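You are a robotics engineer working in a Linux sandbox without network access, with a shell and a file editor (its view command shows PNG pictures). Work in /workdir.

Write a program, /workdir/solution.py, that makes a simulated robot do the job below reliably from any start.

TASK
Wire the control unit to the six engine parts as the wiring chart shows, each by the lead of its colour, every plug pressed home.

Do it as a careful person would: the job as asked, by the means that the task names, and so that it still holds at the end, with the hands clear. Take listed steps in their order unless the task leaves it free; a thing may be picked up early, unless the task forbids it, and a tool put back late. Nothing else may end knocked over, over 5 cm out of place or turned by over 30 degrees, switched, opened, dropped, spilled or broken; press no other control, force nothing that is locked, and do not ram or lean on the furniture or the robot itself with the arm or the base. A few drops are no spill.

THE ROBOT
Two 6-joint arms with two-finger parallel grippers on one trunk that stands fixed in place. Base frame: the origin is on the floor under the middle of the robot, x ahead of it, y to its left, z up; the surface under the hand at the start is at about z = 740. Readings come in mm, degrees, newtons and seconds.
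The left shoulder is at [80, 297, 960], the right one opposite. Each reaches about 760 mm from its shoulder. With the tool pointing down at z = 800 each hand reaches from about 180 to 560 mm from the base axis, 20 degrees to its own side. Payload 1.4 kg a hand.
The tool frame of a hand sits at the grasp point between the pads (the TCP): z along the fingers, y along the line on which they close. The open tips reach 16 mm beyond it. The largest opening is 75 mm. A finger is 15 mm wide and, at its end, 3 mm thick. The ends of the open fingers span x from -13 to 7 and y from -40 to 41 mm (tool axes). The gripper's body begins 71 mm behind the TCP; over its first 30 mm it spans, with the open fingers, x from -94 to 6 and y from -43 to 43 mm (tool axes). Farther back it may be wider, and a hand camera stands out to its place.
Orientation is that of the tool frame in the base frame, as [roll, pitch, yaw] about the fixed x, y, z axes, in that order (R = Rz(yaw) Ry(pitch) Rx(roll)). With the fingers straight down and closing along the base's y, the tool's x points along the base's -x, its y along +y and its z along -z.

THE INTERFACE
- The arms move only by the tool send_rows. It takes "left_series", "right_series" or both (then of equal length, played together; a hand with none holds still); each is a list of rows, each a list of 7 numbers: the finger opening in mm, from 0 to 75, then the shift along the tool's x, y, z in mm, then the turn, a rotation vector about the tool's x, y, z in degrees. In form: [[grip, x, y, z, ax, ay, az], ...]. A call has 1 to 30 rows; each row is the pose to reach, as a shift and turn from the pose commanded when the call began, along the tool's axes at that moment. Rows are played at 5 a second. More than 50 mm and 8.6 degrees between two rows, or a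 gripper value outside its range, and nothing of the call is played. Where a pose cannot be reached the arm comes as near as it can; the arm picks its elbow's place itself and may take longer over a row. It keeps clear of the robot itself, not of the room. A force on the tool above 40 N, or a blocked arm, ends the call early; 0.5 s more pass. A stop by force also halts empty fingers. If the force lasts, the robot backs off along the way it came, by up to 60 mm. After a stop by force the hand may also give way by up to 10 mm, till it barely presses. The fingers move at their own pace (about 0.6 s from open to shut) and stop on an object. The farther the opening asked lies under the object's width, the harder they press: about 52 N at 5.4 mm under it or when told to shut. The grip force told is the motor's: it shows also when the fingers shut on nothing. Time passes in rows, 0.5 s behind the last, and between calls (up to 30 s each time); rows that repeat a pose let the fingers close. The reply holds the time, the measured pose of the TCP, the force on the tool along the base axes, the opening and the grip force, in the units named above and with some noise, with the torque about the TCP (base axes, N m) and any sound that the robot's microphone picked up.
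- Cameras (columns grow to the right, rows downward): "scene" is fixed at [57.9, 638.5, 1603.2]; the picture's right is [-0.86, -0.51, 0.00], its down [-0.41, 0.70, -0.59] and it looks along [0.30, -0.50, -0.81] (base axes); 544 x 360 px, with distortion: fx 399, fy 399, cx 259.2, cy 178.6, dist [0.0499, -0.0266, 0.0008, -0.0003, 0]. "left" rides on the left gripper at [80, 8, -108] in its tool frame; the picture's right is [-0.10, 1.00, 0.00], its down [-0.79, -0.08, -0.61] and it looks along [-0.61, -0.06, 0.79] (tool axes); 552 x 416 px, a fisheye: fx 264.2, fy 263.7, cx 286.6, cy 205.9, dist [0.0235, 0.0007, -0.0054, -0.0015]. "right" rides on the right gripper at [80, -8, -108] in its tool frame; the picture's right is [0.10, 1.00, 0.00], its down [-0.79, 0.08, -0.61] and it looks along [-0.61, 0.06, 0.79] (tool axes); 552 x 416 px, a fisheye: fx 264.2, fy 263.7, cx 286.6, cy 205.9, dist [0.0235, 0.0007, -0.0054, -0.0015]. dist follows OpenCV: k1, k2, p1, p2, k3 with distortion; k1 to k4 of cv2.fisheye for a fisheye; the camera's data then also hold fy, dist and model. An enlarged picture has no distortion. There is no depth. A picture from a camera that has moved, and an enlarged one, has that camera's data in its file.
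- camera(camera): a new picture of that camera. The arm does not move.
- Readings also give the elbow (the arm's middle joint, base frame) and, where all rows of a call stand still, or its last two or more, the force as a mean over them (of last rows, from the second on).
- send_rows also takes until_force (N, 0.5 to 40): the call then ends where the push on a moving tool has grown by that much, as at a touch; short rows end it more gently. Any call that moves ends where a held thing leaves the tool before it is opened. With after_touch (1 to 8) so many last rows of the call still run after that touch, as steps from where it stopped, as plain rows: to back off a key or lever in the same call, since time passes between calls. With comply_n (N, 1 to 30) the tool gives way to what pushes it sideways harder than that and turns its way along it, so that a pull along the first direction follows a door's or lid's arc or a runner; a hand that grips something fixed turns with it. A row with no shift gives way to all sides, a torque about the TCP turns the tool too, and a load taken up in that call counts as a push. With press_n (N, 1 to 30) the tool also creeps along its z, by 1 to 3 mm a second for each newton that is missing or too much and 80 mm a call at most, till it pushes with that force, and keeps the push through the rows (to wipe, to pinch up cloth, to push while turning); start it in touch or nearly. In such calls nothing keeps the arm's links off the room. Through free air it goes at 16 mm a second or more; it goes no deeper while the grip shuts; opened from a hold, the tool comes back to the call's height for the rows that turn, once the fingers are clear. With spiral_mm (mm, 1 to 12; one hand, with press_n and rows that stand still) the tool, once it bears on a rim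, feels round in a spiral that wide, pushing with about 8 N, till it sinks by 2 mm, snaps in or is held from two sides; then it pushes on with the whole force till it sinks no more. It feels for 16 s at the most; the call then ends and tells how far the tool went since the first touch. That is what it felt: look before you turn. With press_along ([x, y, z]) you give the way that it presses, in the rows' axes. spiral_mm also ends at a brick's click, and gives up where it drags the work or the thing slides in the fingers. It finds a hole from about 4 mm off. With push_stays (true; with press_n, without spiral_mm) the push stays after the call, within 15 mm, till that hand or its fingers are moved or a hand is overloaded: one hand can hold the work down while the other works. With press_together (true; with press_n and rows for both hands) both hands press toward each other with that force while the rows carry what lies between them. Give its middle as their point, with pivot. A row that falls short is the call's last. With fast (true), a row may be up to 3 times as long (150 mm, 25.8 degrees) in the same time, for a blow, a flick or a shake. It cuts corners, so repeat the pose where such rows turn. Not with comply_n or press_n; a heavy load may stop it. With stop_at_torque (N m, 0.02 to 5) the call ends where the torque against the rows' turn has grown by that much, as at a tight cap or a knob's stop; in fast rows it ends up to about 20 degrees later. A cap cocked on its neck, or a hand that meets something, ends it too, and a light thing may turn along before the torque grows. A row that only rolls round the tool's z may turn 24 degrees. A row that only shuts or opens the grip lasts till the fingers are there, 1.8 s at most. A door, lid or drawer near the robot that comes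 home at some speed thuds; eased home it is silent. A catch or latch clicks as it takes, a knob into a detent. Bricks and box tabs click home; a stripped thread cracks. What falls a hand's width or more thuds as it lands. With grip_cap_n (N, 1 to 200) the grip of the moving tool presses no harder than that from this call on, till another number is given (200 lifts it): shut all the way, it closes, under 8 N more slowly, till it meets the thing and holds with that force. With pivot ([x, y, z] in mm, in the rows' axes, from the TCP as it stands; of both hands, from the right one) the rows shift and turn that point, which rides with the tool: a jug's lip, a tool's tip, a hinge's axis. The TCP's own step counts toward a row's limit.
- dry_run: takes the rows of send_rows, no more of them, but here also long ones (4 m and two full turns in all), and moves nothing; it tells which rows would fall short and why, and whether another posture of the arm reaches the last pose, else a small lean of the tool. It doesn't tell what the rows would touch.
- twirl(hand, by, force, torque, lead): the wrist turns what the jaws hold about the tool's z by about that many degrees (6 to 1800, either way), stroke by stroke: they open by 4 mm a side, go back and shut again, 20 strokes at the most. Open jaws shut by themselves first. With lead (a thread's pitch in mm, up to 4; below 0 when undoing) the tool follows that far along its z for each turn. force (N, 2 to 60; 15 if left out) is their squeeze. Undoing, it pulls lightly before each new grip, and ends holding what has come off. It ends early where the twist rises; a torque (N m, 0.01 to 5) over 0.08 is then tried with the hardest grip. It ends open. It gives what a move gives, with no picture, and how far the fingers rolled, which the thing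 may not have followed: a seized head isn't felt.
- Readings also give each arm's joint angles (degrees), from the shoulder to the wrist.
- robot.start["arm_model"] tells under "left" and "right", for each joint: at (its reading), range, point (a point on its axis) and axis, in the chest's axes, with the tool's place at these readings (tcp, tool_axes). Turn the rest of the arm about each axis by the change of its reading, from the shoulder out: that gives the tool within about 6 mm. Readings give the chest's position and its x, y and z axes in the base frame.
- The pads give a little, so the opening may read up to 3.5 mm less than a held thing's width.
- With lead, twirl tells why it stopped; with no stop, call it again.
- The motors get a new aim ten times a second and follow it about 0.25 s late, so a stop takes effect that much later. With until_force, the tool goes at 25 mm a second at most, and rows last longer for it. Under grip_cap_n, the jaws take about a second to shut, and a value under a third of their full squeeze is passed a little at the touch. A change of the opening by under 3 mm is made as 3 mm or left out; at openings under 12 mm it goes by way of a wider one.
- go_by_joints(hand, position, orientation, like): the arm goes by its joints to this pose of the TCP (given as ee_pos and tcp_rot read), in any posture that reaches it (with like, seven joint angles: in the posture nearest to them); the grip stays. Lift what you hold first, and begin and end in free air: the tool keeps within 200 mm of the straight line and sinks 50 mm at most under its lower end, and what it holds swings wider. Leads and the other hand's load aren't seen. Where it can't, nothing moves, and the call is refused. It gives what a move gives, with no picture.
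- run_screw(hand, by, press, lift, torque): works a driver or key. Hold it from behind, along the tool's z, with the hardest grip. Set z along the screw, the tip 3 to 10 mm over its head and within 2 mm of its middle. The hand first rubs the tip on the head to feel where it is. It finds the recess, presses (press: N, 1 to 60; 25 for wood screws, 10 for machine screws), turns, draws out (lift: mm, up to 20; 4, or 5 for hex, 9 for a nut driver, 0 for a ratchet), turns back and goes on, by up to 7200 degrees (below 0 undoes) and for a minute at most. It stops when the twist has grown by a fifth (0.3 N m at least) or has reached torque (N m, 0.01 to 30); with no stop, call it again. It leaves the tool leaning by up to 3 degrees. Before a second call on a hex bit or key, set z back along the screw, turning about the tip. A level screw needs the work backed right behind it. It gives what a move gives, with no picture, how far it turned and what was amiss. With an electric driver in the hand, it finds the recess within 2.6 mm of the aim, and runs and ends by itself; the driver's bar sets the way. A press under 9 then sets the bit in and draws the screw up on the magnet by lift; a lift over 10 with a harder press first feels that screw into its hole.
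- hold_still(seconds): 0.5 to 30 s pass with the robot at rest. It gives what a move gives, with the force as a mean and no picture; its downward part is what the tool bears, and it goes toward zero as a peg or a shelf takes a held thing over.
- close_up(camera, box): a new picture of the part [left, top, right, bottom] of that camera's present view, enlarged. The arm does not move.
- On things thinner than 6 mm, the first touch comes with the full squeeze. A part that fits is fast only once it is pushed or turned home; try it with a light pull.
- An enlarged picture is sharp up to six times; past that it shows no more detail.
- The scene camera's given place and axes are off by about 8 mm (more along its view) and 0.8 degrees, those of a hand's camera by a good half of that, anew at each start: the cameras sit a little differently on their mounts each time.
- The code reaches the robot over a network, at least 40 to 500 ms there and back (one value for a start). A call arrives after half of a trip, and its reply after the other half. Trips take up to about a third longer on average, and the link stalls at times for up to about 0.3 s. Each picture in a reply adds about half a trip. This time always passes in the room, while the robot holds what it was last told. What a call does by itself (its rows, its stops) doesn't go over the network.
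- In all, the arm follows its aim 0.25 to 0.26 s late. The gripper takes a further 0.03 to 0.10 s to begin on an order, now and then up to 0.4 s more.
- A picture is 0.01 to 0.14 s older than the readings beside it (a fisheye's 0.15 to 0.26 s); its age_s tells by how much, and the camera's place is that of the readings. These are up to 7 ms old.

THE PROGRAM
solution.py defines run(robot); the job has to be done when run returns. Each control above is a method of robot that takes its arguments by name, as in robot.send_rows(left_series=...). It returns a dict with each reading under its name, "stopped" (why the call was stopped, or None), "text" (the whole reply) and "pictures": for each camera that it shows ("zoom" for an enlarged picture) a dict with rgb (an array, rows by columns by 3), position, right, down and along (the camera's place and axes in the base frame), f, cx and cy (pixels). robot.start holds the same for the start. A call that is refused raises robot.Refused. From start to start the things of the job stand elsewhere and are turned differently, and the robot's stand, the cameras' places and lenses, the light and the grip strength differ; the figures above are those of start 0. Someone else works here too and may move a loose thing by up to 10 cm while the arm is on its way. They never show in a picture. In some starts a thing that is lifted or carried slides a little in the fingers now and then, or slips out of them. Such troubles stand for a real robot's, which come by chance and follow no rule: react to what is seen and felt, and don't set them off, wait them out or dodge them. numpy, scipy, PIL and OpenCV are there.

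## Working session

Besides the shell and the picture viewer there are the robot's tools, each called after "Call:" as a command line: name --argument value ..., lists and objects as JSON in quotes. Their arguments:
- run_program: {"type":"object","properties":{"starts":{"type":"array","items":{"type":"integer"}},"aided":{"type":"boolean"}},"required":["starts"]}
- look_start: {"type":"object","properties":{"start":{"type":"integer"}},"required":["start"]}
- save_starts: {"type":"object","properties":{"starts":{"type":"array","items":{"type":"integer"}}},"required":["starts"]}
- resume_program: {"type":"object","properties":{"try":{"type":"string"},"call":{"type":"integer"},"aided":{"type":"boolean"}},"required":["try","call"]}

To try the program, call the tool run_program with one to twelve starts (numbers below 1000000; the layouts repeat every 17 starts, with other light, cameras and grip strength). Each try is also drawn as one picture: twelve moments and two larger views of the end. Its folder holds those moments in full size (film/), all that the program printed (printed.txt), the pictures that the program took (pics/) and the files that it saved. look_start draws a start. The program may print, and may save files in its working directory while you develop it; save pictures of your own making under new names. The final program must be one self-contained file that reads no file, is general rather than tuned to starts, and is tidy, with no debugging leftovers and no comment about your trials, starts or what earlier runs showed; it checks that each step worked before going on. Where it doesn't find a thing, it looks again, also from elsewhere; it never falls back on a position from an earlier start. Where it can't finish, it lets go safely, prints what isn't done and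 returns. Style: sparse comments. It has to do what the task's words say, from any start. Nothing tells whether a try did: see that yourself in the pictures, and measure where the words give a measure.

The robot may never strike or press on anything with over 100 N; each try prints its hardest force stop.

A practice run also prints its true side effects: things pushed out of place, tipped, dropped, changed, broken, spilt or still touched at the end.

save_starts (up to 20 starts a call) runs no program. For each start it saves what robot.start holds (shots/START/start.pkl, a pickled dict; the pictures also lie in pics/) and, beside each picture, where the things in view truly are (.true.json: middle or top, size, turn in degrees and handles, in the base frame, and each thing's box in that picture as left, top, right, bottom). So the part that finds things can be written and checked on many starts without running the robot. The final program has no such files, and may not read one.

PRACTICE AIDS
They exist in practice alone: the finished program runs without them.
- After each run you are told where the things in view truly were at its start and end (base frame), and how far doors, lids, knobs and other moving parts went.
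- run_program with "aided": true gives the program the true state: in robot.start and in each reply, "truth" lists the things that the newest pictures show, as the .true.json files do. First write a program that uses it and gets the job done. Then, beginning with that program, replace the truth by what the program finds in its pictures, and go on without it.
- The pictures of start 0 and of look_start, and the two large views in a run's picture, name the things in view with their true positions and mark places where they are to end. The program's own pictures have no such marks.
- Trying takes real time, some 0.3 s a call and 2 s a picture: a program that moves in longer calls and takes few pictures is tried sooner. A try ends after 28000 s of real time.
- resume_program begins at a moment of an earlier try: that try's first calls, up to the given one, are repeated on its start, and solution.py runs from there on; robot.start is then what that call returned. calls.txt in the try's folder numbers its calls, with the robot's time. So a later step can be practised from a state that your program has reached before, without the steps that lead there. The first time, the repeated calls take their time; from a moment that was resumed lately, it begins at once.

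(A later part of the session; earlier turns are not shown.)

```bash
cd /workdir && cat src/f_room.py src/g_map.py src/h_find.py src/i_plan.py
```

```text
# ---------------------------------------------------------------- what the hands must keep clear of

BENCH_BOXES = [((8, -445, -46), (125, 445, -40)), ((14, -400, -40), (120, 400, 35)), ((20, -420, -40), (120, 400, 54)),
               ((30, -290, -40), (100, -226, 68)), ((36, 336, -40), (100, 392, 128)), ((140, -230, -46), (300, 230, 500))]
BENCH_BOXES += [((0, y - 12, -9), (14, y + 12, 9)) for y in SOCKETS.values()]
ROBOT_BOX = ((-300, -450, 0), (160, 450, 905))
MOTOR_RADIUS = 40.
STRAND = ((-36, 0), (-48, -2), (-60, -6), (-72, -13), (-84, -22), (-96, -31))


def gripper_points(width):
    """Points on the hand's surface, fingertips first."""
    points = []
    for z in (16, 11, 5, -3, -12, -20, -32, -45, -54, -62):
        far, thick = (np.interp(-z, [-cut[0] for cut in FINGER], [cut[k] for cut in FINGER]) for k in (1, 2))
        points += [(x, side * (width / 2 + y), z) for side in (1, -1) for y in (0, thick)
                   for x in np.linspace(7, far, 3 if z > -15 else 6)]
    for (x0, y0, z0), (x1, y1, z1) in (((-94, -44, -210), (7, 44, -70)), CAMERA_BODY):
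        points += list(np.mgrid[x0:x1:5j, y0:y1:5j, z0:z1:5j].reshape(3, -1).T)
    return np.array(points)


class Room:
    """The fixed things round the hands, and the plugs that are home."""

    def __init__(self, calibration):
        self.calibration, self.seated, self.hands = calibration, {}, {}

    @property
    def bench(self):
        return self.calibration.bench

    def socket(self, name, gap=0.):
        """A plug's pose with its body this far from the socket."""
        return self.bench @ frame(p=(-BODY[0] - gap, SOCKETS[name], 0))

    def free_sockets(self, colour):
        return [name for name in CHART[colour] if name not in self.seated]

    def on_table(self, place, height=0.):
        """A place on the map as a point in the base frame."""
        return apply(self.bench, (*place, height - SOCKET_HEIGHT))

    def mapped(self, point):
        return apply(inv(self.bench), point)[..., :2]

    def seated_plugs(self):
        return [frame(p=(-BODY[0], SOCKETS[name], 0)) for name in self.seated]

    def hand(self, T, width):
        if width not in self.hands:
            self.hands[width] = gripper_points(width)
        return apply(T, self.hands[width])

    def clearance(self, arm, T, width):
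        """The gap between the hand and the room; the fingers alone may come down to the table."""
        points, motor = self.hand(T, round(width)), arm.motor(T)
        gap = min(box_distance(points, *ROBOT_BOX).min(), points[-250:, 2].min() - TABLE - 4, motor[2] - MOTOR_RADIUS - TABLE, 40)
        if self.bench is None:
            return gap
        points, motor = apply(inv(self.bench), points), apply(inv(self.bench), motor)
        boxes = np.array(BENCH_BOXES + [((-36, SOCKETS[name] - 10, -7), (0, SOCKETS[name] + 10, 7)) for name in self.seated])
        return min(box_distance(points[points[:, 0] > -90, None], boxes[:, 0], boxes[:, 1]).min(initial=gap),
                   box_distance(motor, boxes[:, 0], boxes[:, 1]).min() - MOTOR_RADIUS)

    def strands(self):
        """Points (bench frame) on the cables that hang from seated plugs."""
        return np.reshape([(x, SOCKETS[name], z) for name in self.seated for x, z in STRAND], (-1, 3))

    def strand_gap(self, T):
        """The gap between the open fingers and the hanging cables."""
        fingers = apply(inv(self.bench), self.hand(T, 34)[:-250])
        return norm(fingers[:, None] - self.strands()).min(initial=100)

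    def overhang(self, places):
        """How far these places on the map are from lying under a hanging cable."""
        return norm(np.reshape(places, (-1, 1, 2)) - self.strands()[:, :2]).min(initial=100)

    def above(self, arm, T, level, back):
        """Joint angles for a pose raised toward a level, drawn in to the shoulder where reach runs out."""
        near = self.bench is not None and apply(inv(self.bench), T[:3, 3])[0] > -120
        rise, inward = max(TABLE + level - T[2, 3], 0), unit((arm.base - T[:3, 3]) * (1, 1, 0))
        for share in (1, .8, .6, .4, .2) if rise or back * near else ():
            for pull in (0, 25, 50, 80):
                q = arm.solve(shifted(T, Z * rise * share - X * back * near + inward * min(pull, rise * share / 2)))
                if arm.room(q) > 2 * DEG:
                    return [q]
        return []

    def route(self, arm, goal, width, heights):
        """Joint angles that lead to the goal: up to the first height, across to the second, and down."""
        start, end = arm.pose, arm.solve(goal)
        needed = min(12, self.clearance(arm, start, width) - 1, self.clearance(arm, goal, width) - 1)
        lowest = min(start[2, 3], goal[2, 3], TABLE + min(heights) - 20) - 2
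        routes = []
        for extra in (0, 40, 90, 150):
            for back in (0, 35, 80):
                path = self.above(arm, start, heights[0] + extra, back) + self.above(arm, goal, heights[1] + extra, back) + [end]
                poses = [arm.true_pose(q) for a, b in zip([arm.q] + path, path) for q in arm.steps(a, b, 20)]
                margin = min(min(self.clearance(arm, T, width) - needed, T[2, 3] - lowest) for T in poses)
                if margin >= 0:
                    return path
                routes.append((margin, path))
        margin, path = max(routes, key=lambda route: route[0])
        if margin < min(-6, -needed):
            raise Trouble(f'no clear way for the {arm.name} arm')
        return path


# ---------------------------------------------------------------- leads on the table

CELL = 2.
CELLS = np.moveaxis(np.mgrid[-380:140:CELL, -680:680:CELL], 0, -1)
NEAR_EDGE, TABLE_END = -305., 615.
CABLE_RADIUS = 2.3
LEAD = 490.
STRIDE = 5.
# The way in which a thin cable shifts the wood's colour, and how far that may be off, in degrees.
TINTS = {'red': (-15, 22), 'orange': (36, 22), 'yellow': (100, 25), 'green': (165, 30), 'blue': (245, 35), 'white': (243, 30)}


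def edge_gap(places):
    return np.minimum(places[..., 0] - NEAR_EDGE, TABLE_END - np.abs(places[..., 1]))


def bench_gap(places):
    return box_distance(places, (0, -452), (400, 452))


def on_map(image, places):
    return sample(image, (places[..., 1::-1] - CELLS[0, 0, ::-1]) / CELL)


def distances(mask):
    return CELL * cv2.distanceTransform(np.uint8(~mask), cv2.DIST_L2, 3).clip(0, 200)


def bearing(v):
    return np.arctan2(v[..., 1], v[..., 0])


def compass(angle):
    return np.stack([np.cos(angle), np.sin(angle)], -1)


def disc(radius):
    r = int(radius / CELL + 1)
    weights = ramp(norm(np.moveaxis(np.mgrid[-r:r + 1, -r:r + 1], 0, -1)) * CELL, radius + 1, radius - 1)
    return (weights / weights.sum()).astype(np.float32)


def tints(rgb):
    """How much each pixel of a flat picture is tinted toward each lead's colour, against the wood round it."""
    logs, wood = np.log(np.maximum(rgb, 0) + 8), np.float32(likeness(rgb, 'wood') > .9)[..., None]
    ground = cv2.GaussianBlur(np.dstack([logs * wood, wood]), (0, 0), 9) + 1e-3 * np.r_[np.log(WOOD + 8), 1]
    red, green, blue = np.moveaxis(cv2.GaussianBlur(logs, (0, 0), .6) - ground[..., :3] / ground[..., 3:], -1, 0)
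    way, size = np.arctan2(green - blue, red - green), np.hypot(green - blue, red - green)
    masks = {colour: ramp(size, .07, .26) * ramp(np.abs(wrap(way - angle * DEG)), (off + 10) * DEG, (off - 6) * DEG)
             for colour, (angle, off) in TINTS.items()}
    masks['white'] *= ramp(red + green, -.1, .15)
    masks['blue'] *= ramp(red - blue, -.25, -.6) * ramp(red, 0, -.15)
    return {colour: np.float32(mask) for colour, mask in masks.items()}


def trace(mask, start, headings, length):
    """The smooth path from a plug's middle that keeps best to a cable."""
    ridge = cv2.GaussianBlur(mask, (0, 0), .9)
    ridge = np.minimum(1.3 * ridge, 1) - .5 * cv2.GaussianBlur(mask, (0, 0), 4)
    bends = np.array([0, 5, -5, 11, -11, 20, -20]) * DEG
    paths, scores = np.tile(start[:2], (len(headings), 1, 1)), np.zeros(len(headings))
    for step in range(int(length / STRIDE)):
        options = bends[:3] if step < 5 else bends
        ahead = (headings[:, None] + options).ravel()
        places = paths[:, -1].repeat(len(options), 0) + STRIDE * compass(ahead)
        gains = (scores[:, None] - 2.5 * options ** 2).ravel() + on_map(ridge, places) * (step > 3)
        order = np.argsort(-gains)
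        _, first = np.unique(np.rint(np.c_[places / 2.5, wrap(ahead) / .15])[order] @ (1e6, 1e3, 1), return_index=True)
        keep = order[np.sort(first)[:500]]
        paths, headings, scores = np.concatenate([paths[keep // len(options)], places[keep, None]], 1), ahead[keep], gains[keep]
    return paths[0]


class Survey:
    """The table from above, in the bench frame, pieced together from wide pictures."""

    def __init__(self, room):
        self.room, self.range = room, np.full(CELLS.shape[:2], 620.)
        self.cables, self.bodies = ({colour: np.zeros(CELLS.shape[:2], np.float32) for colour in CHART} for _ in range(2))

    def add(self, view):
        T = inv(view.pose) @ self.room.bench
        points = apply(T, np.dstack([CELLS, np.full(CELLS.shape[:2], CABLE_RADIUS - SOCKET_HEIGHT)]))
        nearer = (norm(points) < self.range) & (np.minimum(edge_gap(CELLS), bench_gap(CELLS)) > -5)
        nearer[nearer] = view.sees(points[nearer], 6.)
        rgb, eye = sample(view.rgb, view.project(points)), inv(T)[:3, 3]
        self.range[nearer] = norm(points)[nearer]
        for colour, tint in tints(rgb).items():
            body = likeness(rgb, colour) * (ramp(tint, .2, .6) if colour == 'white' else 1)
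            for name in set(CHART[colour]) & set(self.room.seated):
                plug = np.array([-BODY[0], SOCKETS[name]])
                body[norm(CELLS - plug - (plug - eye[:2]) * SOCKET_HEIGHT / eye[2]) < 24] = 0
            self.cables[colour][nearer], self.bodies[colour][nearer] = tint[nearer], body[nearer]

    def blobs(self, colour):
        """Where plugs of a colour may lie, the likeliest first."""
        mask = self.bodies[colour]
        full = cv2.filter2D(mask, -1, disc(10)) - .6 * np.maximum(cv2.filter2D(mask, -1, disc(34)) - .3, 0)
        full = cv2.GaussianBlur(full, (0, 0), 1.5)
        peaks = (full == cv2.dilate(full, np.ones((11, 11), np.uint8))) & (full > .4)
        return sorted(zip(full[peaks], CELLS[peaks]), key=lambda blob: -blob[0])

    def clutter(self, colours):
        return np.max([self.cables[colour] for colour in colours] + [np.zeros_like(self.range, np.float32)], 0)

    def gaps(self, colours):
        """How far each place is from leads of these colours."""
        count, labels, stats, _ = cv2.connectedComponentsWithStats(np.uint8(self.clutter(colours) > .5))
        return distances((labels > 0) & (stats[labels, cv2.CC_STAT_AREA] > 12))

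    def legs(self, colour):
        """From each loose plug of a colour, the path of its cable to a little past the middle."""
        mask, found = self.cables[colour], []
        for full, place in self.blobs(colour)[:4]:
            path = trace(mask, place, np.arange(0, 360, 10) * DEG, LEAD / 2 + 15)
            found.append((full + on_map(mask, path[5:30]).mean(), path))
        found.sort(key=lambda leg: -leg[0])
        log('legs', colour, [(score, path[0]) for score, path in found if score > .9])
        return [path for score, path in found if score > 1][:len(self.room.free_sockets(colour))]


# ---------------------------------------------------------------- finding loose plugs

def attitude(T):
    """A plug's heading, pitch and roll, with whichever face is up taken as its top."""
    heading, pitch, roll = Rotation.from_matrix(T[:3, :3]).as_euler('ZYX')
    return heading, pitch, wrap(2 * roll) / 2


def underside(T):
    return T[2, 3] - np.abs(T[2, :3]) @ (BODY - 1.5) - 1.5


ALONG = -5.
BESIDE = np.stack(np.meshgrid(np.arange(-44., 36, 2), (1, -1), (13., 16, 19, 22), (-4.5, 3, 9), indexing='ij'), -1)
BESIDE = np.stack([BESIDE[..., 0], BESIDE[..., 1] * BESIDE[..., 2], BESIDE[..., 3]], -1)


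class Plug:
    """A loose plug, and what lies beside it, as seen in enlarged pictures."""

    def __init__(self, colour, place):
        self.colour, self.place, self.pose, self.sights = colour, place, None, []

    def look(self, arm, reach):
        """Looks for the plug within reach of its last place and tells whether it is there."""
        camera = arm.pose @ arm.mount
        view = arm.zoom(apply(inv(camera), self.place), 38 + reach)
        starts, fits = list(match_lying(view, self.place, self.colour, reach)), []
        if self.pose is not None:
            T = inv(camera) @ self.pose
            starts.append(Patch(view, T[:3, 3], self.colour).match(T, 4))
        for (score, T), bonus in zip(starts, (.1, 0, .05)):
            fit, share = fit_plug(view, T, self.colour, [4, 4, 4, .08, .08, .1])
            fits.append((score + share + bonus, score, share, camera @ fit))
        _, score, share, pose = max(fits, key=lambda fit: fit[0])
        log('inspect', self.colour, score, share, pose[:3, 3], np.array(attitude(pose)) / DEG)
        if score + share < .55 or share < .35:
            return False
        if self.pose is not None and (norm(pose[:3, 3] - self.place) > 12 or pose[:3, 0] @ self.pose[:3, 0] < .9):
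            self.sights = []
        self.pose, self.place = pose, pose[:3, 3]
        points = apply(frame(about(2, heading_of(pose)), self.place), BESIDE.reshape(-1, 3))
        inside, own, eye = apply(inv(camera), points), apply(inv(pose), points), apply(inv(pose), camera[:3, 3])
        rgb = sample(view.rgb, view.project(inside))
        filled = np.max([likeness(rgb, colour) for colour in (*CHART, 'dark')], 0) > .5
        behind = own + 3 * (own - eye)
        seen = view.sees(inside, 1.5) & ~np.any([hidden(behind, eye, solid, 1.5) for solid in (BODY_SOLID, TAIL_SOLID, NOSE_SOLID)], 0)
        self.sights.append(np.where(seen, filled, 2).reshape(BESIDE.shape[:-1]))
        return True

    def landing(self):
        """How crowded the plug is, where along it the fingers best come down, and how much higher they must stay."""
        filled = (np.min(self.sights, 0) == 1).mean(2).max(1)
        x = BESIDE[:, 0, 0, 0, 0] - ALONG
        crowding, offset = min((filled[np.abs(x - offset) < 8, 1:].max() + .2 * bool(offset) + abs(offset) / 200, offset)
                               for offset in (0, -10, -18, -28, 12, 20, 28))
        return crowding, offset, 4. * (filled[(x > min(offset, 0) - 8) & (x < max(offset, 0) + 8), 0].max() > .3)

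    def covered(self):
        """Whether a cable may lie over the plug's front."""
        return (np.min(self.sights, 0) == 1)[np.abs(BESIDE[:, 0, 0, 0, 0] - 8) < 16, ..., 1:].mean() > .03


# ---------------------------------------------------------------- choosing grasps

OPENING = 34.
NOSE = X * 20
TIPS = np.array([(x, y, 16) for x in (7, -4.3) for y in (-OPENING / 2, OPENING / 2)])


def on_edge(pose):
    return abs(attitude(pose)[2]) > 42 * DEG


def slant_of(pose):
    """How far a plug is rolled from lying squarely, flat or on edge."""
    roll = attitude(pose)[2]
    return roll - np.copysign(np.pi / 2, roll) * on_edge(pose)


class Grasp:
    """A way to take a plug by its sides: the tool tilted back over the cable or, reversed, over the nose."""

    def __init__(self, tilt, reverse, lean):
        self.tilt, self.reverse, self.lean = tilt * DEG, reverse, lean * DEG
        self.cost = abs(tilt - 31) / 8 + abs(lean) / 8
        flat = lying(X, 0)
        self.held = inv(self.tool(flat)) @ flat @ frame(about(0, self.lean))
        self.name = tilt, reverse, lean

    def tool(self, pose):
        heading, pitch, _ = attitude(pose)
        roll = np.clip(slant_of(pose), -25 * DEG, 25 * DEG)
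        R = about(2, heading) @ about(1, pitch) @ about(0, roll + self.lean) @ tool_axes(np.pi * self.reverse, self.tilt)
        place = apply(pose, X * ALONG) - R[:, 2] * 9
        return frame(R, (*place[:2], underside(pose) + 1.2 - (TIPS @ R[2]).min()))


class Roll:
    """A way to take a plug that lies on edge: the upper finger of a leaning hand tips it over into the jaws."""

    WIDTH = 22.

    def __init__(self, tilt, lean):
        self.upright = Grasp(tilt, False, 0)
        self.tilt, self.reverse, self.lean = tilt * DEG, False, lean * DEG
        self.cost, self.held = self.upright.cost + 1 + abs(abs(lean) - 33) / 5, self.upright.held
        self.tip = np.array([7, np.sign(lean) * self.WIDTH / 2, 16])
        self.name = tilt, 'roll', lean

    def tool(self, pose):
        heading, pitch, _ = attitude(pose)
        axes = about(2, heading) @ about(1, pitch)
        R = axes @ about(0, self.lean) @ tool_axes(0, self.tilt)
        top = pose[:3, 3] + axes @ about(0, slant_of(pose)) @ (-6.5, -np.sign(self.lean), BODY[1])
        return frame(R, top - R @ self.tip)

    def sweep(self, pose):
        """The angle through which the plug turns till it lies square to the jaws."""
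        return np.pi / 2 - abs(self.lean) + np.sign(self.lean) * slant_of(pose)

    def stroke(self, pose):
        """The fingertip's way across the table meanwhile."""
        return about(2, heading_of(pose)) @ Y * np.sign(self.lean) * 19 * self.sweep(pose)


ROLLS = [Roll(tilt, side * lean) for tilt in (31, 38, 23) for lean in (33, 38, 28) for side in (1, -1)]
GRASPS = sorted((Grasp(tilt, reverse, lean) for tilt in (31, 38, 23, 12) for reverse in (False, True) for lean in (0, 10, -10, 20, -20)),
                key=lambda grasp: grasp.cost)
FORWARD = [grasp for grasp in GRASPS if not grasp.reverse and not grasp.lean]


def relaxed(place, other):
    """How a plug comes to lie at a place, with its lead looping toward the robot and on to its other end."""
    gap = min(norm((place - other)[:2]), LEAD - 60) / 2
    bend = (place + other) / 2 - X * np.sqrt((LEAD / 2) ** 2 - gap ** 2)
    return lying(place, np.arctan2(place[1] - bend[1], place[0] - bend[0]))


class Planner:
    def __init__(self, room, arms):
        self.room, self.arms, self.known = room, arms, {}

    def reaches(self, arm, T, margin=4.):
        return min(arm.room(arm.solve(shifted(T, Z * rise))) for rise in (0, 48)) > margin * DEG

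    def leeway(self, arm, grasp, pose, margin=4.):
        """The hand's clearance as it takes a plug so; there is none where the arm does not reach."""
        poses = [grasp.tool(pose)] + ([grasp.upright.tool(pose)] if grasp in ROLLS else [])
        if not all(self.reaches(arm, T, margin) for T in poses):
            return -np.inf
        return min(self.room.clearance(arm, T, OPENING) for T in poses)

    def serves(self, arm, name, held, margin=6.):
        """Whether the arm can press a plug held like this into that socket."""
        T = self.room.socket(name) @ inv(held)
        q = arm.solve(T)
        pressing = arm.leaning(q, apply(held, NOSE), self.room.bench[:3, 0] * 28)
        return (arm.room(q) > margin * DEG and arm.room(pressing) > -4 * DEG and arm.room(arm.solve(shifted(T, -58 * X))) > (margin - 4) * DEG
                and self.room.clearance(arm, T, OPENING) > -2 and self.room.clearance(arm, T, 2 * BODY[1]) > -1)

    def servers(self, *names):
        if names not in self.known:
            self.known[names] = [(arm, grasp) for arm in self.arms for grasp in FORWARD
                                 if any(self.serves(arm, name, grasp.held) for name in names)]
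        return self.known[names]

    def within_reach(self, servers, pose, swings=(0, 25, -25)):
        """Whether one of these arms can take a plug that lies about so."""
        return any(all(self.reaches(arm, grasp.tool(pose @ frame(about(2, swing * DEG)))) for swing in swings) for arm, grasp in servers)

    def outlooks(self, name, active):
        """Arms and tool poses from which a socket is seen from aside."""
        for slant in (60, 45, 25):
            for arm in (active, active.partner):
                for heading in np.array([-slant, slant]) * arm.side * DEG:
                    eye = apply(self.room.socket(name), (*-195 * compass(heading), 175))
                    for tilt in (20, 30, 40):
                        R = tool_axes(heading_of(self.room.bench) + heading, tilt * DEG)
                        T = frame(R, eye - R @ arm.mount[:3, 3])
                        if arm.room(arm.solve(T)) > 4 * DEG and self.room.clearance(arm, T, 75) > 15:
                            yield arm, T
                            break

    def options(self, plug, other):
        """Ways to take a plug: their cost, the arm, the grasp and the socket, or None to lay it down anew."""
        names, later = self.room.free_sockets(plug.colour), {}
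        for name in names:
            socket, rest = self.room.socket(name, 30)[:3, 3], [free for free in names if free != name]
            later[name] = norm(socket - plug.place) / 400
            if rest and other is not None:
                bend = apply(plug.pose, -X * LEAD / 2)
                sweep, passed = (wrap(bearing(point - bend) - heading_of(plug.pose)) for point in (socket, other.place))
                crossed = (passed > 0) == (SOCKETS[name] > SOCKETS[rest[0]])
                later[name] += (1.5 * crossed + 5 * ramp(sweep * np.sign(passed) - abs(passed), -15 * DEG, 0) + 4 * ramp(norm(socket - other.place), 280, 420)
                                + 3 * (not self.within_reach(self.servers(*rest), other.pose, (0, 10, -10))) - 2 * other.landing()[0])
        crowding = 8 * plug.landing()[0]
        for arm in self.arms:
            for grasp in GRASPS + ROLLS * bool(on_edge(plug.pose)):
                T, gap = grasp.tool(plug.pose), self.leeway(arm, grasp, plug.pose)
                if gap < 2:
                    continue
                cost = (crowding + grasp.cost + 3 * ramp(gap, 10, 2) + 2 * ramp(arm.room(arm.solve(T)), 15 * DEG, 0)
                        + 5 * ramp(self.room.strand_gap(T), 18, 4))
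                if grasp in ROLLS:
                    cost += 12 * ramp(grasp.sweep(plug.pose), 50 * DEG, 100 * DEG) - 2
                for name in names if not grasp.reverse and on_edge(plug.pose) == (grasp in ROLLS) else ():
                    if self.serves(arm, name, grasp.held):
                        stretch = ramp(arm.room(arm.solve(self.room.socket(name) @ inv(grasp.held))), 25 * DEG, 0)
                        yield cost + later[name] + 2 * stretch, arm, grasp, name
                yield cost + 12 + 3 * grasp.reverse, arm, grasp, None

    def way_out(self, arm, pose):
        """The shift that draws a held plug out from under a hanging cable, or None if it lies free."""
        places = self.room.mapped(apply(pose, np.outer(np.linspace(-25, 22, 8), X)))
        if self.room.overhang(places) > 7:
            return None
        ways = [np.r_[length * compass(angle * DEG), 5] for angle in range(90, 271, 30) for length in (35, 55)]
        ways = [way for way in ways if self.room.clearance(arm, shifted(arm.pose, way), OPENING) > 3 and self.reaches(arm, shifted(arm.pose, way), 0)]
        return max(ways, key=lambda way: min(self.room.overhang(places + way[:2]), 35) - 12 * unit(way) @ pose[:3, 0], default=None)

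    def resting_place(self, arm, plug, held, other, gaps, earlier):
        """Where this arm should lay a plug so that it can be taken straight to a socket.

        gaps is the free room on the table and earlier the places where the plug lay badly before."""
        names, bench = self.room.free_sockets(plug.colour), self.room.bench
        servers, goal = self.servers(*names), np.mean([self.room.socket(name)[:3, 3] for name in names], 0)
        strands = np.array([SOCKETS[name] for name in self.room.seated] + [1e3])
        loops = [loop_area(colour) for colour in CHART if not self.room.free_sockets(colour)]
        choices = []
        for spot in np.mgrid[-175:-69:15, -450:451:15, 0:1].reshape(3, -1).T:
            place = apply(bench, spot)
            pose = relaxed(place, other)
            free = np.mean([on_map(gaps, self.room.mapped(apply(pose, X * x))) for x in (-15, 0, 12)])
            cost = (4 * ramp(free, 36, 10) + 3 * ramp(np.abs(strands - spot[1]).min(), 50, 20) + abs(spot[0] + 90) / 60
                    + norm(place - goal) / 400 + 20 * ramp(norm(place - other), 300, 420) + 2 * ramp(norm(place - other), 70, 30)
                    + 2 * sum(ramp(norm(spot[:2] - before), 90, 20) for before in earlier[:-1])
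                    + 4 * sum(ramp(box_distance(spot[:2], *loop), 30, -15) for loop in loops))
            choices += [(cost + abs(swing) / 15, pose, swing) for swing in (0, 25, -25, 50, -50, 80, -80)]
        fallback = None
        for _, pose, swing in sorted(choices, key=lambda choice: choice[0]):
            heading = heading_of(pose) + swing * DEG
            for pitch in (0, 12 * DEG):
                laid = lying(pose[:3, 3], heading, pitch, np.pi / 2 * (abs(held[1, 1]) < .7))
                T = max((laid @ frame(about(0, flip)) @ inv(held) for flip in (0, np.pi)), key=lambda T: -T[2, 2])
                if self.reaches(arm, T) and self.room.clearance(arm, T, OPENING) > 6:
                    fallback = T if fallback is None else fallback
                    if self.within_reach(servers, lying(pose[:3, 3], heading_of(pose) + swing * DEG / 2)):
                        return T
                    break
        if fallback is None:
            raise Trouble(f'no place to lay the {plug.colour} plug')
        return fallback
```

```bash
cd /workdir && cat src/j_lay.py src/z_dev.py
```

```text
# ---------------------------------------------------------------- moving leads by their cables

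ORDER = ['red', 'blue', 'green', 'yellow', 'white', 'orange']
PINCH_OPENING = 22.
PINCH_POINT = np.array([2., 0, 13])
HAIRPIN = 225.
SPLAY = 33.
Move = namedtuple('Move', 'colour pinch path plugs passing')


def loop_area(colour):
    """The part of the map that a lead needs for being wired."""
    ys = [SOCKETS[name] for name in CHART[colour]]
    return (-np.sqrt(LEAD ** 2 - np.ptp(ys) ** 2) / 2 + 10, min(ys) - 20), (0, max(ys) + 20)


def within(places, area):
    return ramp(box_distance(places, *area), 10, -40)


def covered(view, room, colour, stretch):
    """Over what length a stretch of cable is hidden in an enlarged picture. A plug counts as half hidden."""
    if len(stretch) < 5:
        return 4.
    across = unit(np.gradient(stretch, axis=0))[:, ::-1] * (1, -1)
    places = stretch[:, None] + np.arange(-8, 8.1, .5)[:, None] * across[:, None]
    points = apply(inv(view.pose) @ room.bench, np.dstack([places, np.full(places.shape[:2], 4 - SOCKET_HEIGHT)]))
    widths = gaussian_filter1d(likeness(sample(view.rgb, view.project(points)), colour).sum(1), 1)
    return ramp(widths, .7 * min(np.percentile(widths, 70), 10) + .1, 0).sum()


def dangling(room, arm, stops):
    """Joint angles that hold a cable at these points and headings, the tool swung outward as far as needed."""
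    path = []
    for point, heading in stops:
        azimuth = bearing(point - arm.base)
        for swing in (*range(0, 56, 5), -10, -20):
            R = tool_axes(azimuth, swing * DEG) @ about(2, azimuth - heading)
            T = frame(R, point - R @ PINCH_POINT)
            q = arm.solve(T)
            if arm.room(q) > (8 if 0 <= swing < 40 else 4) * DEG and room.clearance(arm, T, PINCH_OPENING) > 8:
                path.append(q)
                break
        else:
            return None
    return path


def levelled(arm, start, end):
    """Joint angles from start to end on which a swinging hand does not dip."""
    shares = np.linspace(0, 1, 5)
    poses = [arm.true_pose(start + (end - start) * share) for share in shares]
    heights = np.array([apply(T, PINCH_POINT)[2] for T in poses])
    dips = np.maximum(np.interp(shares, (0, 1), heights[[0, -1]]) - heights, 0)
    return [arm.solve(shifted(T, Z * dip)) for T, dip in zip(poses, dips)][1:]


class Pinch:
    """A way to take a lead by its cable, so many steps along a leg from the plug."""

    def __init__(self, room, arm, leg, step, heading, tilt, plugs):
        self.arm, self.shape, self.length = arm, leg[step - 2:step + 3], step * STRIDE
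        self.place, self.point = leg[step], room.on_table(leg[step])
        self.heading, self.toward = heading_of(room.bench) + heading, unit(room.on_table(plugs) - self.point)
        self.angle = wrap(bearing(self.toward) - self.heading)
        R = tool_axes(self.heading, tilt)
        corner = (7, 0, 16) if tilt > 0 else (-4.3, 0, 16)
        self.pose = frame(R, self.point - R @ corner - np.sign(tilt) * 4 * np.r_[compass(self.heading), 0])


class Layouts:
    """Every way to lay a lead out: where the pinch ends, and the heading from there to the plugs."""

    def __init__(self, length, splay):
        grid = np.mgrid[-280:36:15, -590:591:15, 0:360:10].reshape(3, -1).T
        end, heading = grid[:, :2].astype(float), wrap(grid[:, 2] * DEG)
        keep = (box_distance(end + (length + 15) * compass(heading), (-255, -570), (-50, 570)) < 0) & (bench_gap(end) > 45)
        self.length, self.end, self.heading = length, end[keep], heading[keep]
        self.plugs = self.places(length + np.array([-30, -5, 20]), (-splay - 12, -splay + 10, splay - 10, splay + 12))
        self.whole = np.concatenate([self.plugs, self.places(np.linspace(0, length - 50, 6), (-.8 * splay, .8 * splay))], 1)
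        self.middle = self.plugs.mean(1)
        self.exposure = (2 * ramp(np.minimum(edge_gap(self.whole), bench_gap(self.whole)).min(1), 30, 0)
                         + 5 * ramp(edge_gap(self.plugs).min(1), 55, 10))

    def places(self, alongs, sides):
        ahead, left = compass(self.heading), compass(self.heading + np.pi / 2)
        return np.stack([self.end + along * ahead + side * left for along in alongs for side in sides], 1)

    def in_base(self, room, along):
        return self.places([along], [0])[:, 0] @ room.bench[:2, :2].T + room.bench[:2, 3]

    def overlap(self, gaps):
        near = ramp(on_map(gaps, self.whole), 25, 5)
        return near.mean(1) + near.max(1) / 2


class Mover:
    """Plans how a loose lead is lifted by its middle and laid out elsewhere, or the free end of one that is plugged in."""

    def __init__(self, planner, survey):
        self.planner, self.room, self.survey = planner, planner.room, survey
        self.legs = {colour: survey.legs(colour) for colour in CHART if self.room.free_sockets(colour)}
        self.loose = [colour for colour, legs in self.legs.items() if legs and len(self.room.free_sockets(colour)) == 2]

    def course(self, colour):
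        """A loose lead's legs from their plugs' noses on, in steps of a millimetre."""
        for leg in self.legs[colour]:
            leg = np.r_[[leg[0] + unit(leg[0] - leg[4]) * NOSE[0]], leg]
            lengths = np.r_[0, NOSE[0] + STRIDE * np.arange(len(leg) - 1)]
            yield np.stack([np.interp(np.arange(lengths[-1]), lengths, axis) for axis in leg.T], -1)

    def crossings(self, a, b):
        """Where two leads meet, with the stretch of each one's cable round that place."""
        def stretch(leg, k):
            return leg[max(k - 25, 48):k + 26] if k > 44 else []

        found = []
        for one in self.course(a):
            radii = np.interp(np.arange(len(one)), (0, 10, 30, 36), (3, 7, 7, 1.25))
            for two in self.course(b):
                apart = norm(one[:, None] - two) - radii[:, None] - radii
                while apart.min() < 0:
                    i, j = np.unravel_index(apart.argmin(), apart.shape)
                    if all(norm(one[i] - place) > 20 for place, _, _ in found):
                        found.append((one[i], stretch(one, i), stretch(two, j)))
                    apart[max(i - 30, 0):i + 31] = np.inf
        return found

    def must_cross(self, colour):
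        """The last leads wait at the right: one from the start, the other before any loop blocks the middle."""
        earlier = self.earlier(colour)
        return bool(earlier) and (colour == ORDER[-1] or colour == ORDER[-2] and loop_area(earlier[0])[0][1] < 0)

    def earlier(self, colour):
        return [other for other in ORDER[:ORDER.index(colour)] if other in self.legs]

    def needed(self, colour):
        """The parts of the map that a waiting lead has to keep out of, the most pressing first."""
        areas = [loop_area(other) for other in self.earlier(colour)]
        return [((-400, areas[-1][0][1]), (200, 700))] if self.must_cross(colour) else areas

    def blockers(self, colour):
        """The loose leads that have to go before this one is wired."""
        shares = {other: within(np.vstack(self.legs[other]), self.needed(other)[0] if self.must_cross(other) else loop_area(colour)).mean()
                  for other in reversed(ORDER) if other in self.loose and other != colour}
        log('blockers', [share for share in shares.items() if share[1] > 0])
        return [other for other, share in shares.items() if share > .2]

    def pinches(self, arm, colour, avoid):
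        """The best pinch with the plugs to the tool's left, and the best with them to its right, and their costs."""
        own, gaps = self.survey.cables[colour], self.survey.gaps(set(CHART) - {colour})
        wanted, span = (LEAD / 2, 170) if colour in self.loose else (90, 70)
        sites = []
        for leg in self.legs[colour]:
            seen = on_map(own, leg)
            for step in range(9, len(leg) - 2):
                place, off, along = leg[step], abs(step * STRIDE - wanted), bearing(leg[step + 2] - leg[step - 2])
                if off <= span and seen[step - 2:step + 3].mean() > .45 and seen[5:step].mean() > .5:
                    beside = leg[step - 1:step + 2, None] + np.array([-15, -10, 10, 15])[:, None] * compass(along + np.pi / 2)
                    sites.append((off / 20 + 9 * ramp(on_map(gaps, place), 24, 8) + 5 * on_map(own, beside).max()
                                  + 9 * ramp(min(edge_gap(place), bench_gap(place) - 6), 14, 2) + 6 * ramp(self.room.overhang(place), 45, 15)
                                  + 4 * sum(norm(place - other) < 25 for other in avoid), leg, step, along))
        best, plugs = {}, np.mean([leg[0] for leg in self.legs[colour]], 0)
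        for cost, leg, step, along in sorted(sites, key=lambda site: site[0]):
            for heading in (along, along + np.pi):
                for tilt in (10, 2, 20, 30, -8, -16):
                    pinch, price = Pinch(self.room, arm, leg, step, heading, tilt * DEG, plugs), cost + abs(tilt - 10) / 20
                    if (price < best.get(pinch.angle > 0, [np.inf])[0] and self.planner.reaches(arm, pinch.pose, 3)
                            and self.room.clearance(arm, pinch.pose, PINCH_OPENING) > 5):
                        best[pinch.angle > 0] = price, pinch
        return best.values()

    def peel(self, pinch, length):
        """Stops that lift a lead off the table without dragging its plugs far."""
        for share in (1, .6, .3, 0):
            stops = [(pinch.point + pinch.toward * length * ahead * share + Z * min(length + 78, 370) * rise, pinch.heading)
                     for ahead, rise in ((0, .12), (.2, .4), (.45, .7), (.65, 1))]
            for (point, _), gap in zip(stops, (35, 60, 70, 70)):
                point[0] = np.clip(point[0], self.room.bench[0, 3] + NEAR_EDGE + gap, self.room.bench[0, 3] - gap)
            if dangling(self.room, pinch.arm, stops):
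                return stops
        return None

    def laying(self, pinch, angle, top, end, heading, length):
        """Stops from the lifted lead on: across, then down and backward so that it comes to lie straight."""
        heading, end = heading_of(self.room.bench) + heading, self.room.on_table(end)
        down = [(end + np.r_[compass(heading) * ahead, rise], heading - angle) for ahead, rise in
                ((length + 15, top[2] - TABLE), (length + 15, length + 40), (.72 * length, .92 * length), (.36 * length, .62 * length),
                 (.1 * length, .25 * length), (0, 12))]
        azimuths = [bearing(top + (down[0][0] - top) * k / 3 - pinch.arm.base) for k in range(4)]
        twists = wrap(np.array([pinch.heading - azimuths[0], down[0][1] - azimuths[3]]))
        return [(top + (down[0][0] - top) * k / 3, azimuths[k] + np.interp(k, (0, 3), twists)) for k in (1, 2)] + down

    def layout_cost(self, colour, layouts, staged):
        """The cost of lying so: ready to be wired, or waiting clear of the leads that come earlier."""
        others, earlier = set(CHART) - {colour}, self.earlier(colour)
        gaps, middle = self.survey.gaps(others), layouts.middle
        sockets = np.array([(-35, SOCKETS[name]) for name in self.room.free_sockets(colour)])
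        far = norm(middle[:, None] - sockets)
        cost = layouts.exposure + (2 if staged else 4) * layouts.overlap(gaps) + 6 * layouts.overlap(self.survey.gaps(earlier))
        if not staged:
            needed = [within(layouts.whole, area).mean(1) for area in self.needed(colour)] + [0 * cost]
            away = (layouts.whole[..., 1].mean(1) + TABLE_END) / 80 if self.must_cross(colour) else far.mean(1) / 400
            return (cost + away + 14 * needed[0] + 12 * np.max(needed, 0) + 2 * ramp(on_map(gaps, layouts.end), 40, 10)
                    + 3 * ramp(edge_gap(layouts.whole).min(1), 45, 5))
        room = on_map(gaps, layouts.plugs)
        cost += (6 * ramp(room, 24, 2).mean(1) + 2 * ramp(room.min(1), 20, 0) + 4 * ramp(layouts.plugs[..., 0].max(1), -60, -20)
                 + 2 * ramp(np.abs(layouts.heading), 45 * DEG, 120 * DEG) + 8 * ramp(far.max(1), 280, 580) + far.min(1) / 200)
        for other in others - set(self.legs):
            cost += 10 * ramp(box_distance(layouts.plugs, *loop_area(other)).min(1), 30, -15)
        for name in set(CHART[colour]) & set(self.room.seated):
            start, slack = np.array([-60, SOCKETS[name]]), LEAD - layouts.length
            cost += (50 * ramp(np.maximum(norm(middle - start) + 40, norm(layouts.end - start)), slack - 110, slack - 60)
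                     + 3 * ramp(norm(middle - start) - norm(layouts.end - start), 0, -layouts.length)
                     + 5 * ramp(np.abs(middle[:, 1] - start[1]), 80, 30))
        return cost

    def passing_cost(self, colour, layouts, arm):
        """The cost of lying so that this arm can take the lead over."""
        gaps = self.survey.gaps(set(CHART) - {colour})
        reach = layouts.in_base(self.room, 0) - arm.base[:2]
        return (6 + layouts.exposure + 3 * layouts.overlap(gaps) + 4 * ramp(on_map(gaps, layouts.end), 40, 10)
                + 30 * ramp(np.abs(norm(reach) - 340), 90, 120) + 30 * ramp(-arm.side * bearing(reach), 44 * DEG, 54 * DEG))

    def wirable(self, colour, middle, heading):
        """Whether plugs that lie so can be taken straight to their sockets."""
        names = sorted(self.room.free_sockets(colour), key=SOCKETS.get)
        places = [middle + side * SPLAY * (len(names) - 1) * compass(heading + np.pi / 2) for side in (-1, 1)]
        return all(self.planner.within_reach(self.planner.servers(name), lying(self.room.on_table(place), heading_of(self.room.bench) + heading), (0, 15, -15))
                   for name, place in zip(names, places))

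    def routes(self, pinch, layouts, costs, whole, limit):
        """For each side to which the lead may be laid, the layouts that the arm seems to reach, the cheapest first."""
        arm, found = pinch.arm, []
        flips = whole and layouts.length < HAIRPIN + 32 and abs(np.sin(pinch.angle)) > .7
        reaches = [layouts.in_base(self.room, along) - arm.base[:2] for along in (0, layouts.length + 15)]
        for angle, extra in ((pinch.angle, 0), (-pinch.angle, 1))[:1 + flips]:
            possible = np.all([(np.abs(norm(reach) - middle) < span) & (arm.side * bearing(reach) > -55 * DEG)
                               & (np.abs(wrap(layouts.heading - angle - bearing(reach))) < 110 * DEG)
                               for reach, middle, span in zip(reaches, (340, 380), (125, 190))], 0)
            found += [(costs[index] + extra, index, angle) for index in np.nonzero(possible & (costs + extra < limit))[0]]
        return sorted(found)[:2500]

    def plan(self, colour, staged, may_pass, avoid):
        """The best move of a lead, or None. It may end short of its aim, where the other arm takes the lead over."""
        best, lowest, whole = None, 36, colour in self.loose
        for arm in self.planner.arms:
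            for price, pinch in self.pinches(arm, colour, avoid):
                length = HAIRPIN + abs(pinch.length - LEAD / 2) if whole else pinch.length
                lift = self.peel(pinch, length)
                if not lift:
                    continue
                layouts = Layouts(length, SPLAY * whole)
                for passing in (False, True)[:1 + (may_pass and whole)]:
                    costs = self.passing_cost(colour, layouts, arm.partner) if passing else self.layout_cost(colour, layouts, staged)
                    for cost, index, angle in self.routes(pinch, layouts, costs + price * (1 - .5 * passing), whole, lowest):
                        end, heading, middle = layouts.end[index], layouts.heading[index], layouts.middle[index]
                        path = ((passing or not staged or self.wirable(colour, middle, heading))
                                and dangling(self.room, arm, self.laying(pinch, angle, lift[-1][0], end, heading, length)[::-1]))
                        if path:
                            pinch.goal = end, heading / DEG, length, price, cost, pinch.angle / DEG, angle / DEG
                            best, lowest = Move(colour, pinch, dangling(self.room, arm, lift) + path[::-1], middle, passing), cost
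                            break
        return best

    def idle(self, move):
        """Whether a move would leave a lead about where it is."""
        return not move.passing and norm(np.mean([leg[0] for leg in self.legs[move.colour]], 0) - move.plugs) < 40



# ---- development wrapper
import pickle, traceback, glob, os, copy, time as _time
_OUT = None
def _r(v):
    if isinstance(v, (float, np.floating)): return round(float(v), 2)
    if isinstance(v, (list, tuple)): return '(' + ' '.join(str(_r(x)) for x in v) + ')'
    return v
def log(*a):
    if _OUT is not None:
        with np.printoptions(suppress=True, precision=2, linewidth=200):
            print(f'[{len(_REC.calls)}]', *[_r(v) for v in a], file=_OUT, flush=True)

DBG = globals().get('DBG', False)
def dbg(arm):
    if DBG: arm.zoom(apply(inv(arm.mount), (0, 0, 12)), 36)

def _strip(r):
    r = dict(r)
    r['pictures'] = {k: {a: b for a, b in p.items() if a != 'rgb'} for k, p in r.get('pictures', {}).items()}
    return r

def _load(d):
    start, calls = pickle.load(open(d + '/log.pkl', 'rb'))
    fs = sorted((f for f in glob.glob(d + '/pics/*.png') if '/000_' not in f), key=lambda f: int(f.split('/')[-1].split('_')[0]))
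    todo = [p for c in calls if c[0] in ('camera', 'close_up') for p in c[2].get('pictures', {}).values() if 'file' not in p]
    for p, f in zip(todo, fs[len(fs) - len(todo):]): p['file'] = f
    return start, calls

_ARM = 'errors aim way grip synced q width force readings sounds'.split()
def _dump(job):
    c = job.calibration; n = job.arms.index
    return copy.deepcopy(dict(arms=[{k: getattr(a, k) for k in _ARM} for a in job.arms], sights=[(n(s[0]), *s[1:]) for s in c.sights],
        fingers={n(a): v for a, v in c.fingers.items()}, bench=c.bench, seated=job.room.seated, parked=[n(a) for a in job.parked], active=n(job.active),
        job={k: getattr(job, k) for k in 'staged passed expected laid tried counts layers'.split() if hasattr(job, k)}))
def _restore(job, s):
    A = job.arms; c = job.calibration
    for a, d in zip(A, s['arms']): a.__dict__.update(d)
    c.sights = [(A[x[0]], *x[1:]) for x in s['sights']]; c.fingers = {A[k]: v for k, v in s['fingers'].items()}; c.bench = s['bench']
    job.room.seated = s['seated']; job.parked = {A[k] for k in s['parked']}; job.active = A[s['active']]; job.__dict__.update(s['job'])

class Recorder:
    def __init__(s, robot, start, past):
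        s.robot, s.start, s.Refused, s.calls, s.past = robot, start, robot.Refused, list(past), past
    def __getattr__(s, name):
        def call(**kw):
            try:
                r = getattr(s.robot, name)(**kw)
            except s.Refused as e:
                s.calls.append((name, kw, {'refused': str(e)})); raise
            s.calls.append((name, kw, _strip(r)))
            return r
        return call

_STATES = {}
_advance = Job.advance
def _adv(self, colour):
    _STATES[len(_REC.calls)] = _dump(self); log('STEP', colour)
    return _advance(self, colour)
Job.advance = _adv
_audit = Job.audit
def _aud(self, names):
    _STATES[len(_REC.calls)] = _dump(self); log('STEP audit')
    return _audit(self, names)
Job.audit = _aud

_run = run
def run(robot):
    global _OUT, _REC
    start, past = robot.start, []
    if robot.start['time_s'] > 0:
        for line in open('/workdir/resume.txt'):
            d, n = line.split()
            start, past = _load('/workdir/runs/' + d); past = past[:int(n)]
            last = [c[2]['time_s'] for c in past if 'time_s' in c[2]][-1]
            if abs(last - robot.start['time_s']) < .2: break
        else: raise SystemError('no such state')
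        state = pickle.load(open('/workdir/runs/' + d + '/states.pkl', 'rb'))[int(n)]
        Job.prepare = lambda job: _restore(job, state)
    _OUT = open('out.txt', 'w'); _REC = Recorder(robot, start, past)
    t = _time.process_time()
    try:
        _run(_REC)
    except Exception:
        print(traceback.format_exc()[-400:]); traceback.print_exc(file=_OUT)
    finally:
        log('cpu', _time.process_time() - t)
        pickle.dump((start, _REC.calls), open('log.pkl', 'wb')); pickle.dump(_STATES, open('states.pkl', 'wb')); _OUT.close()
```

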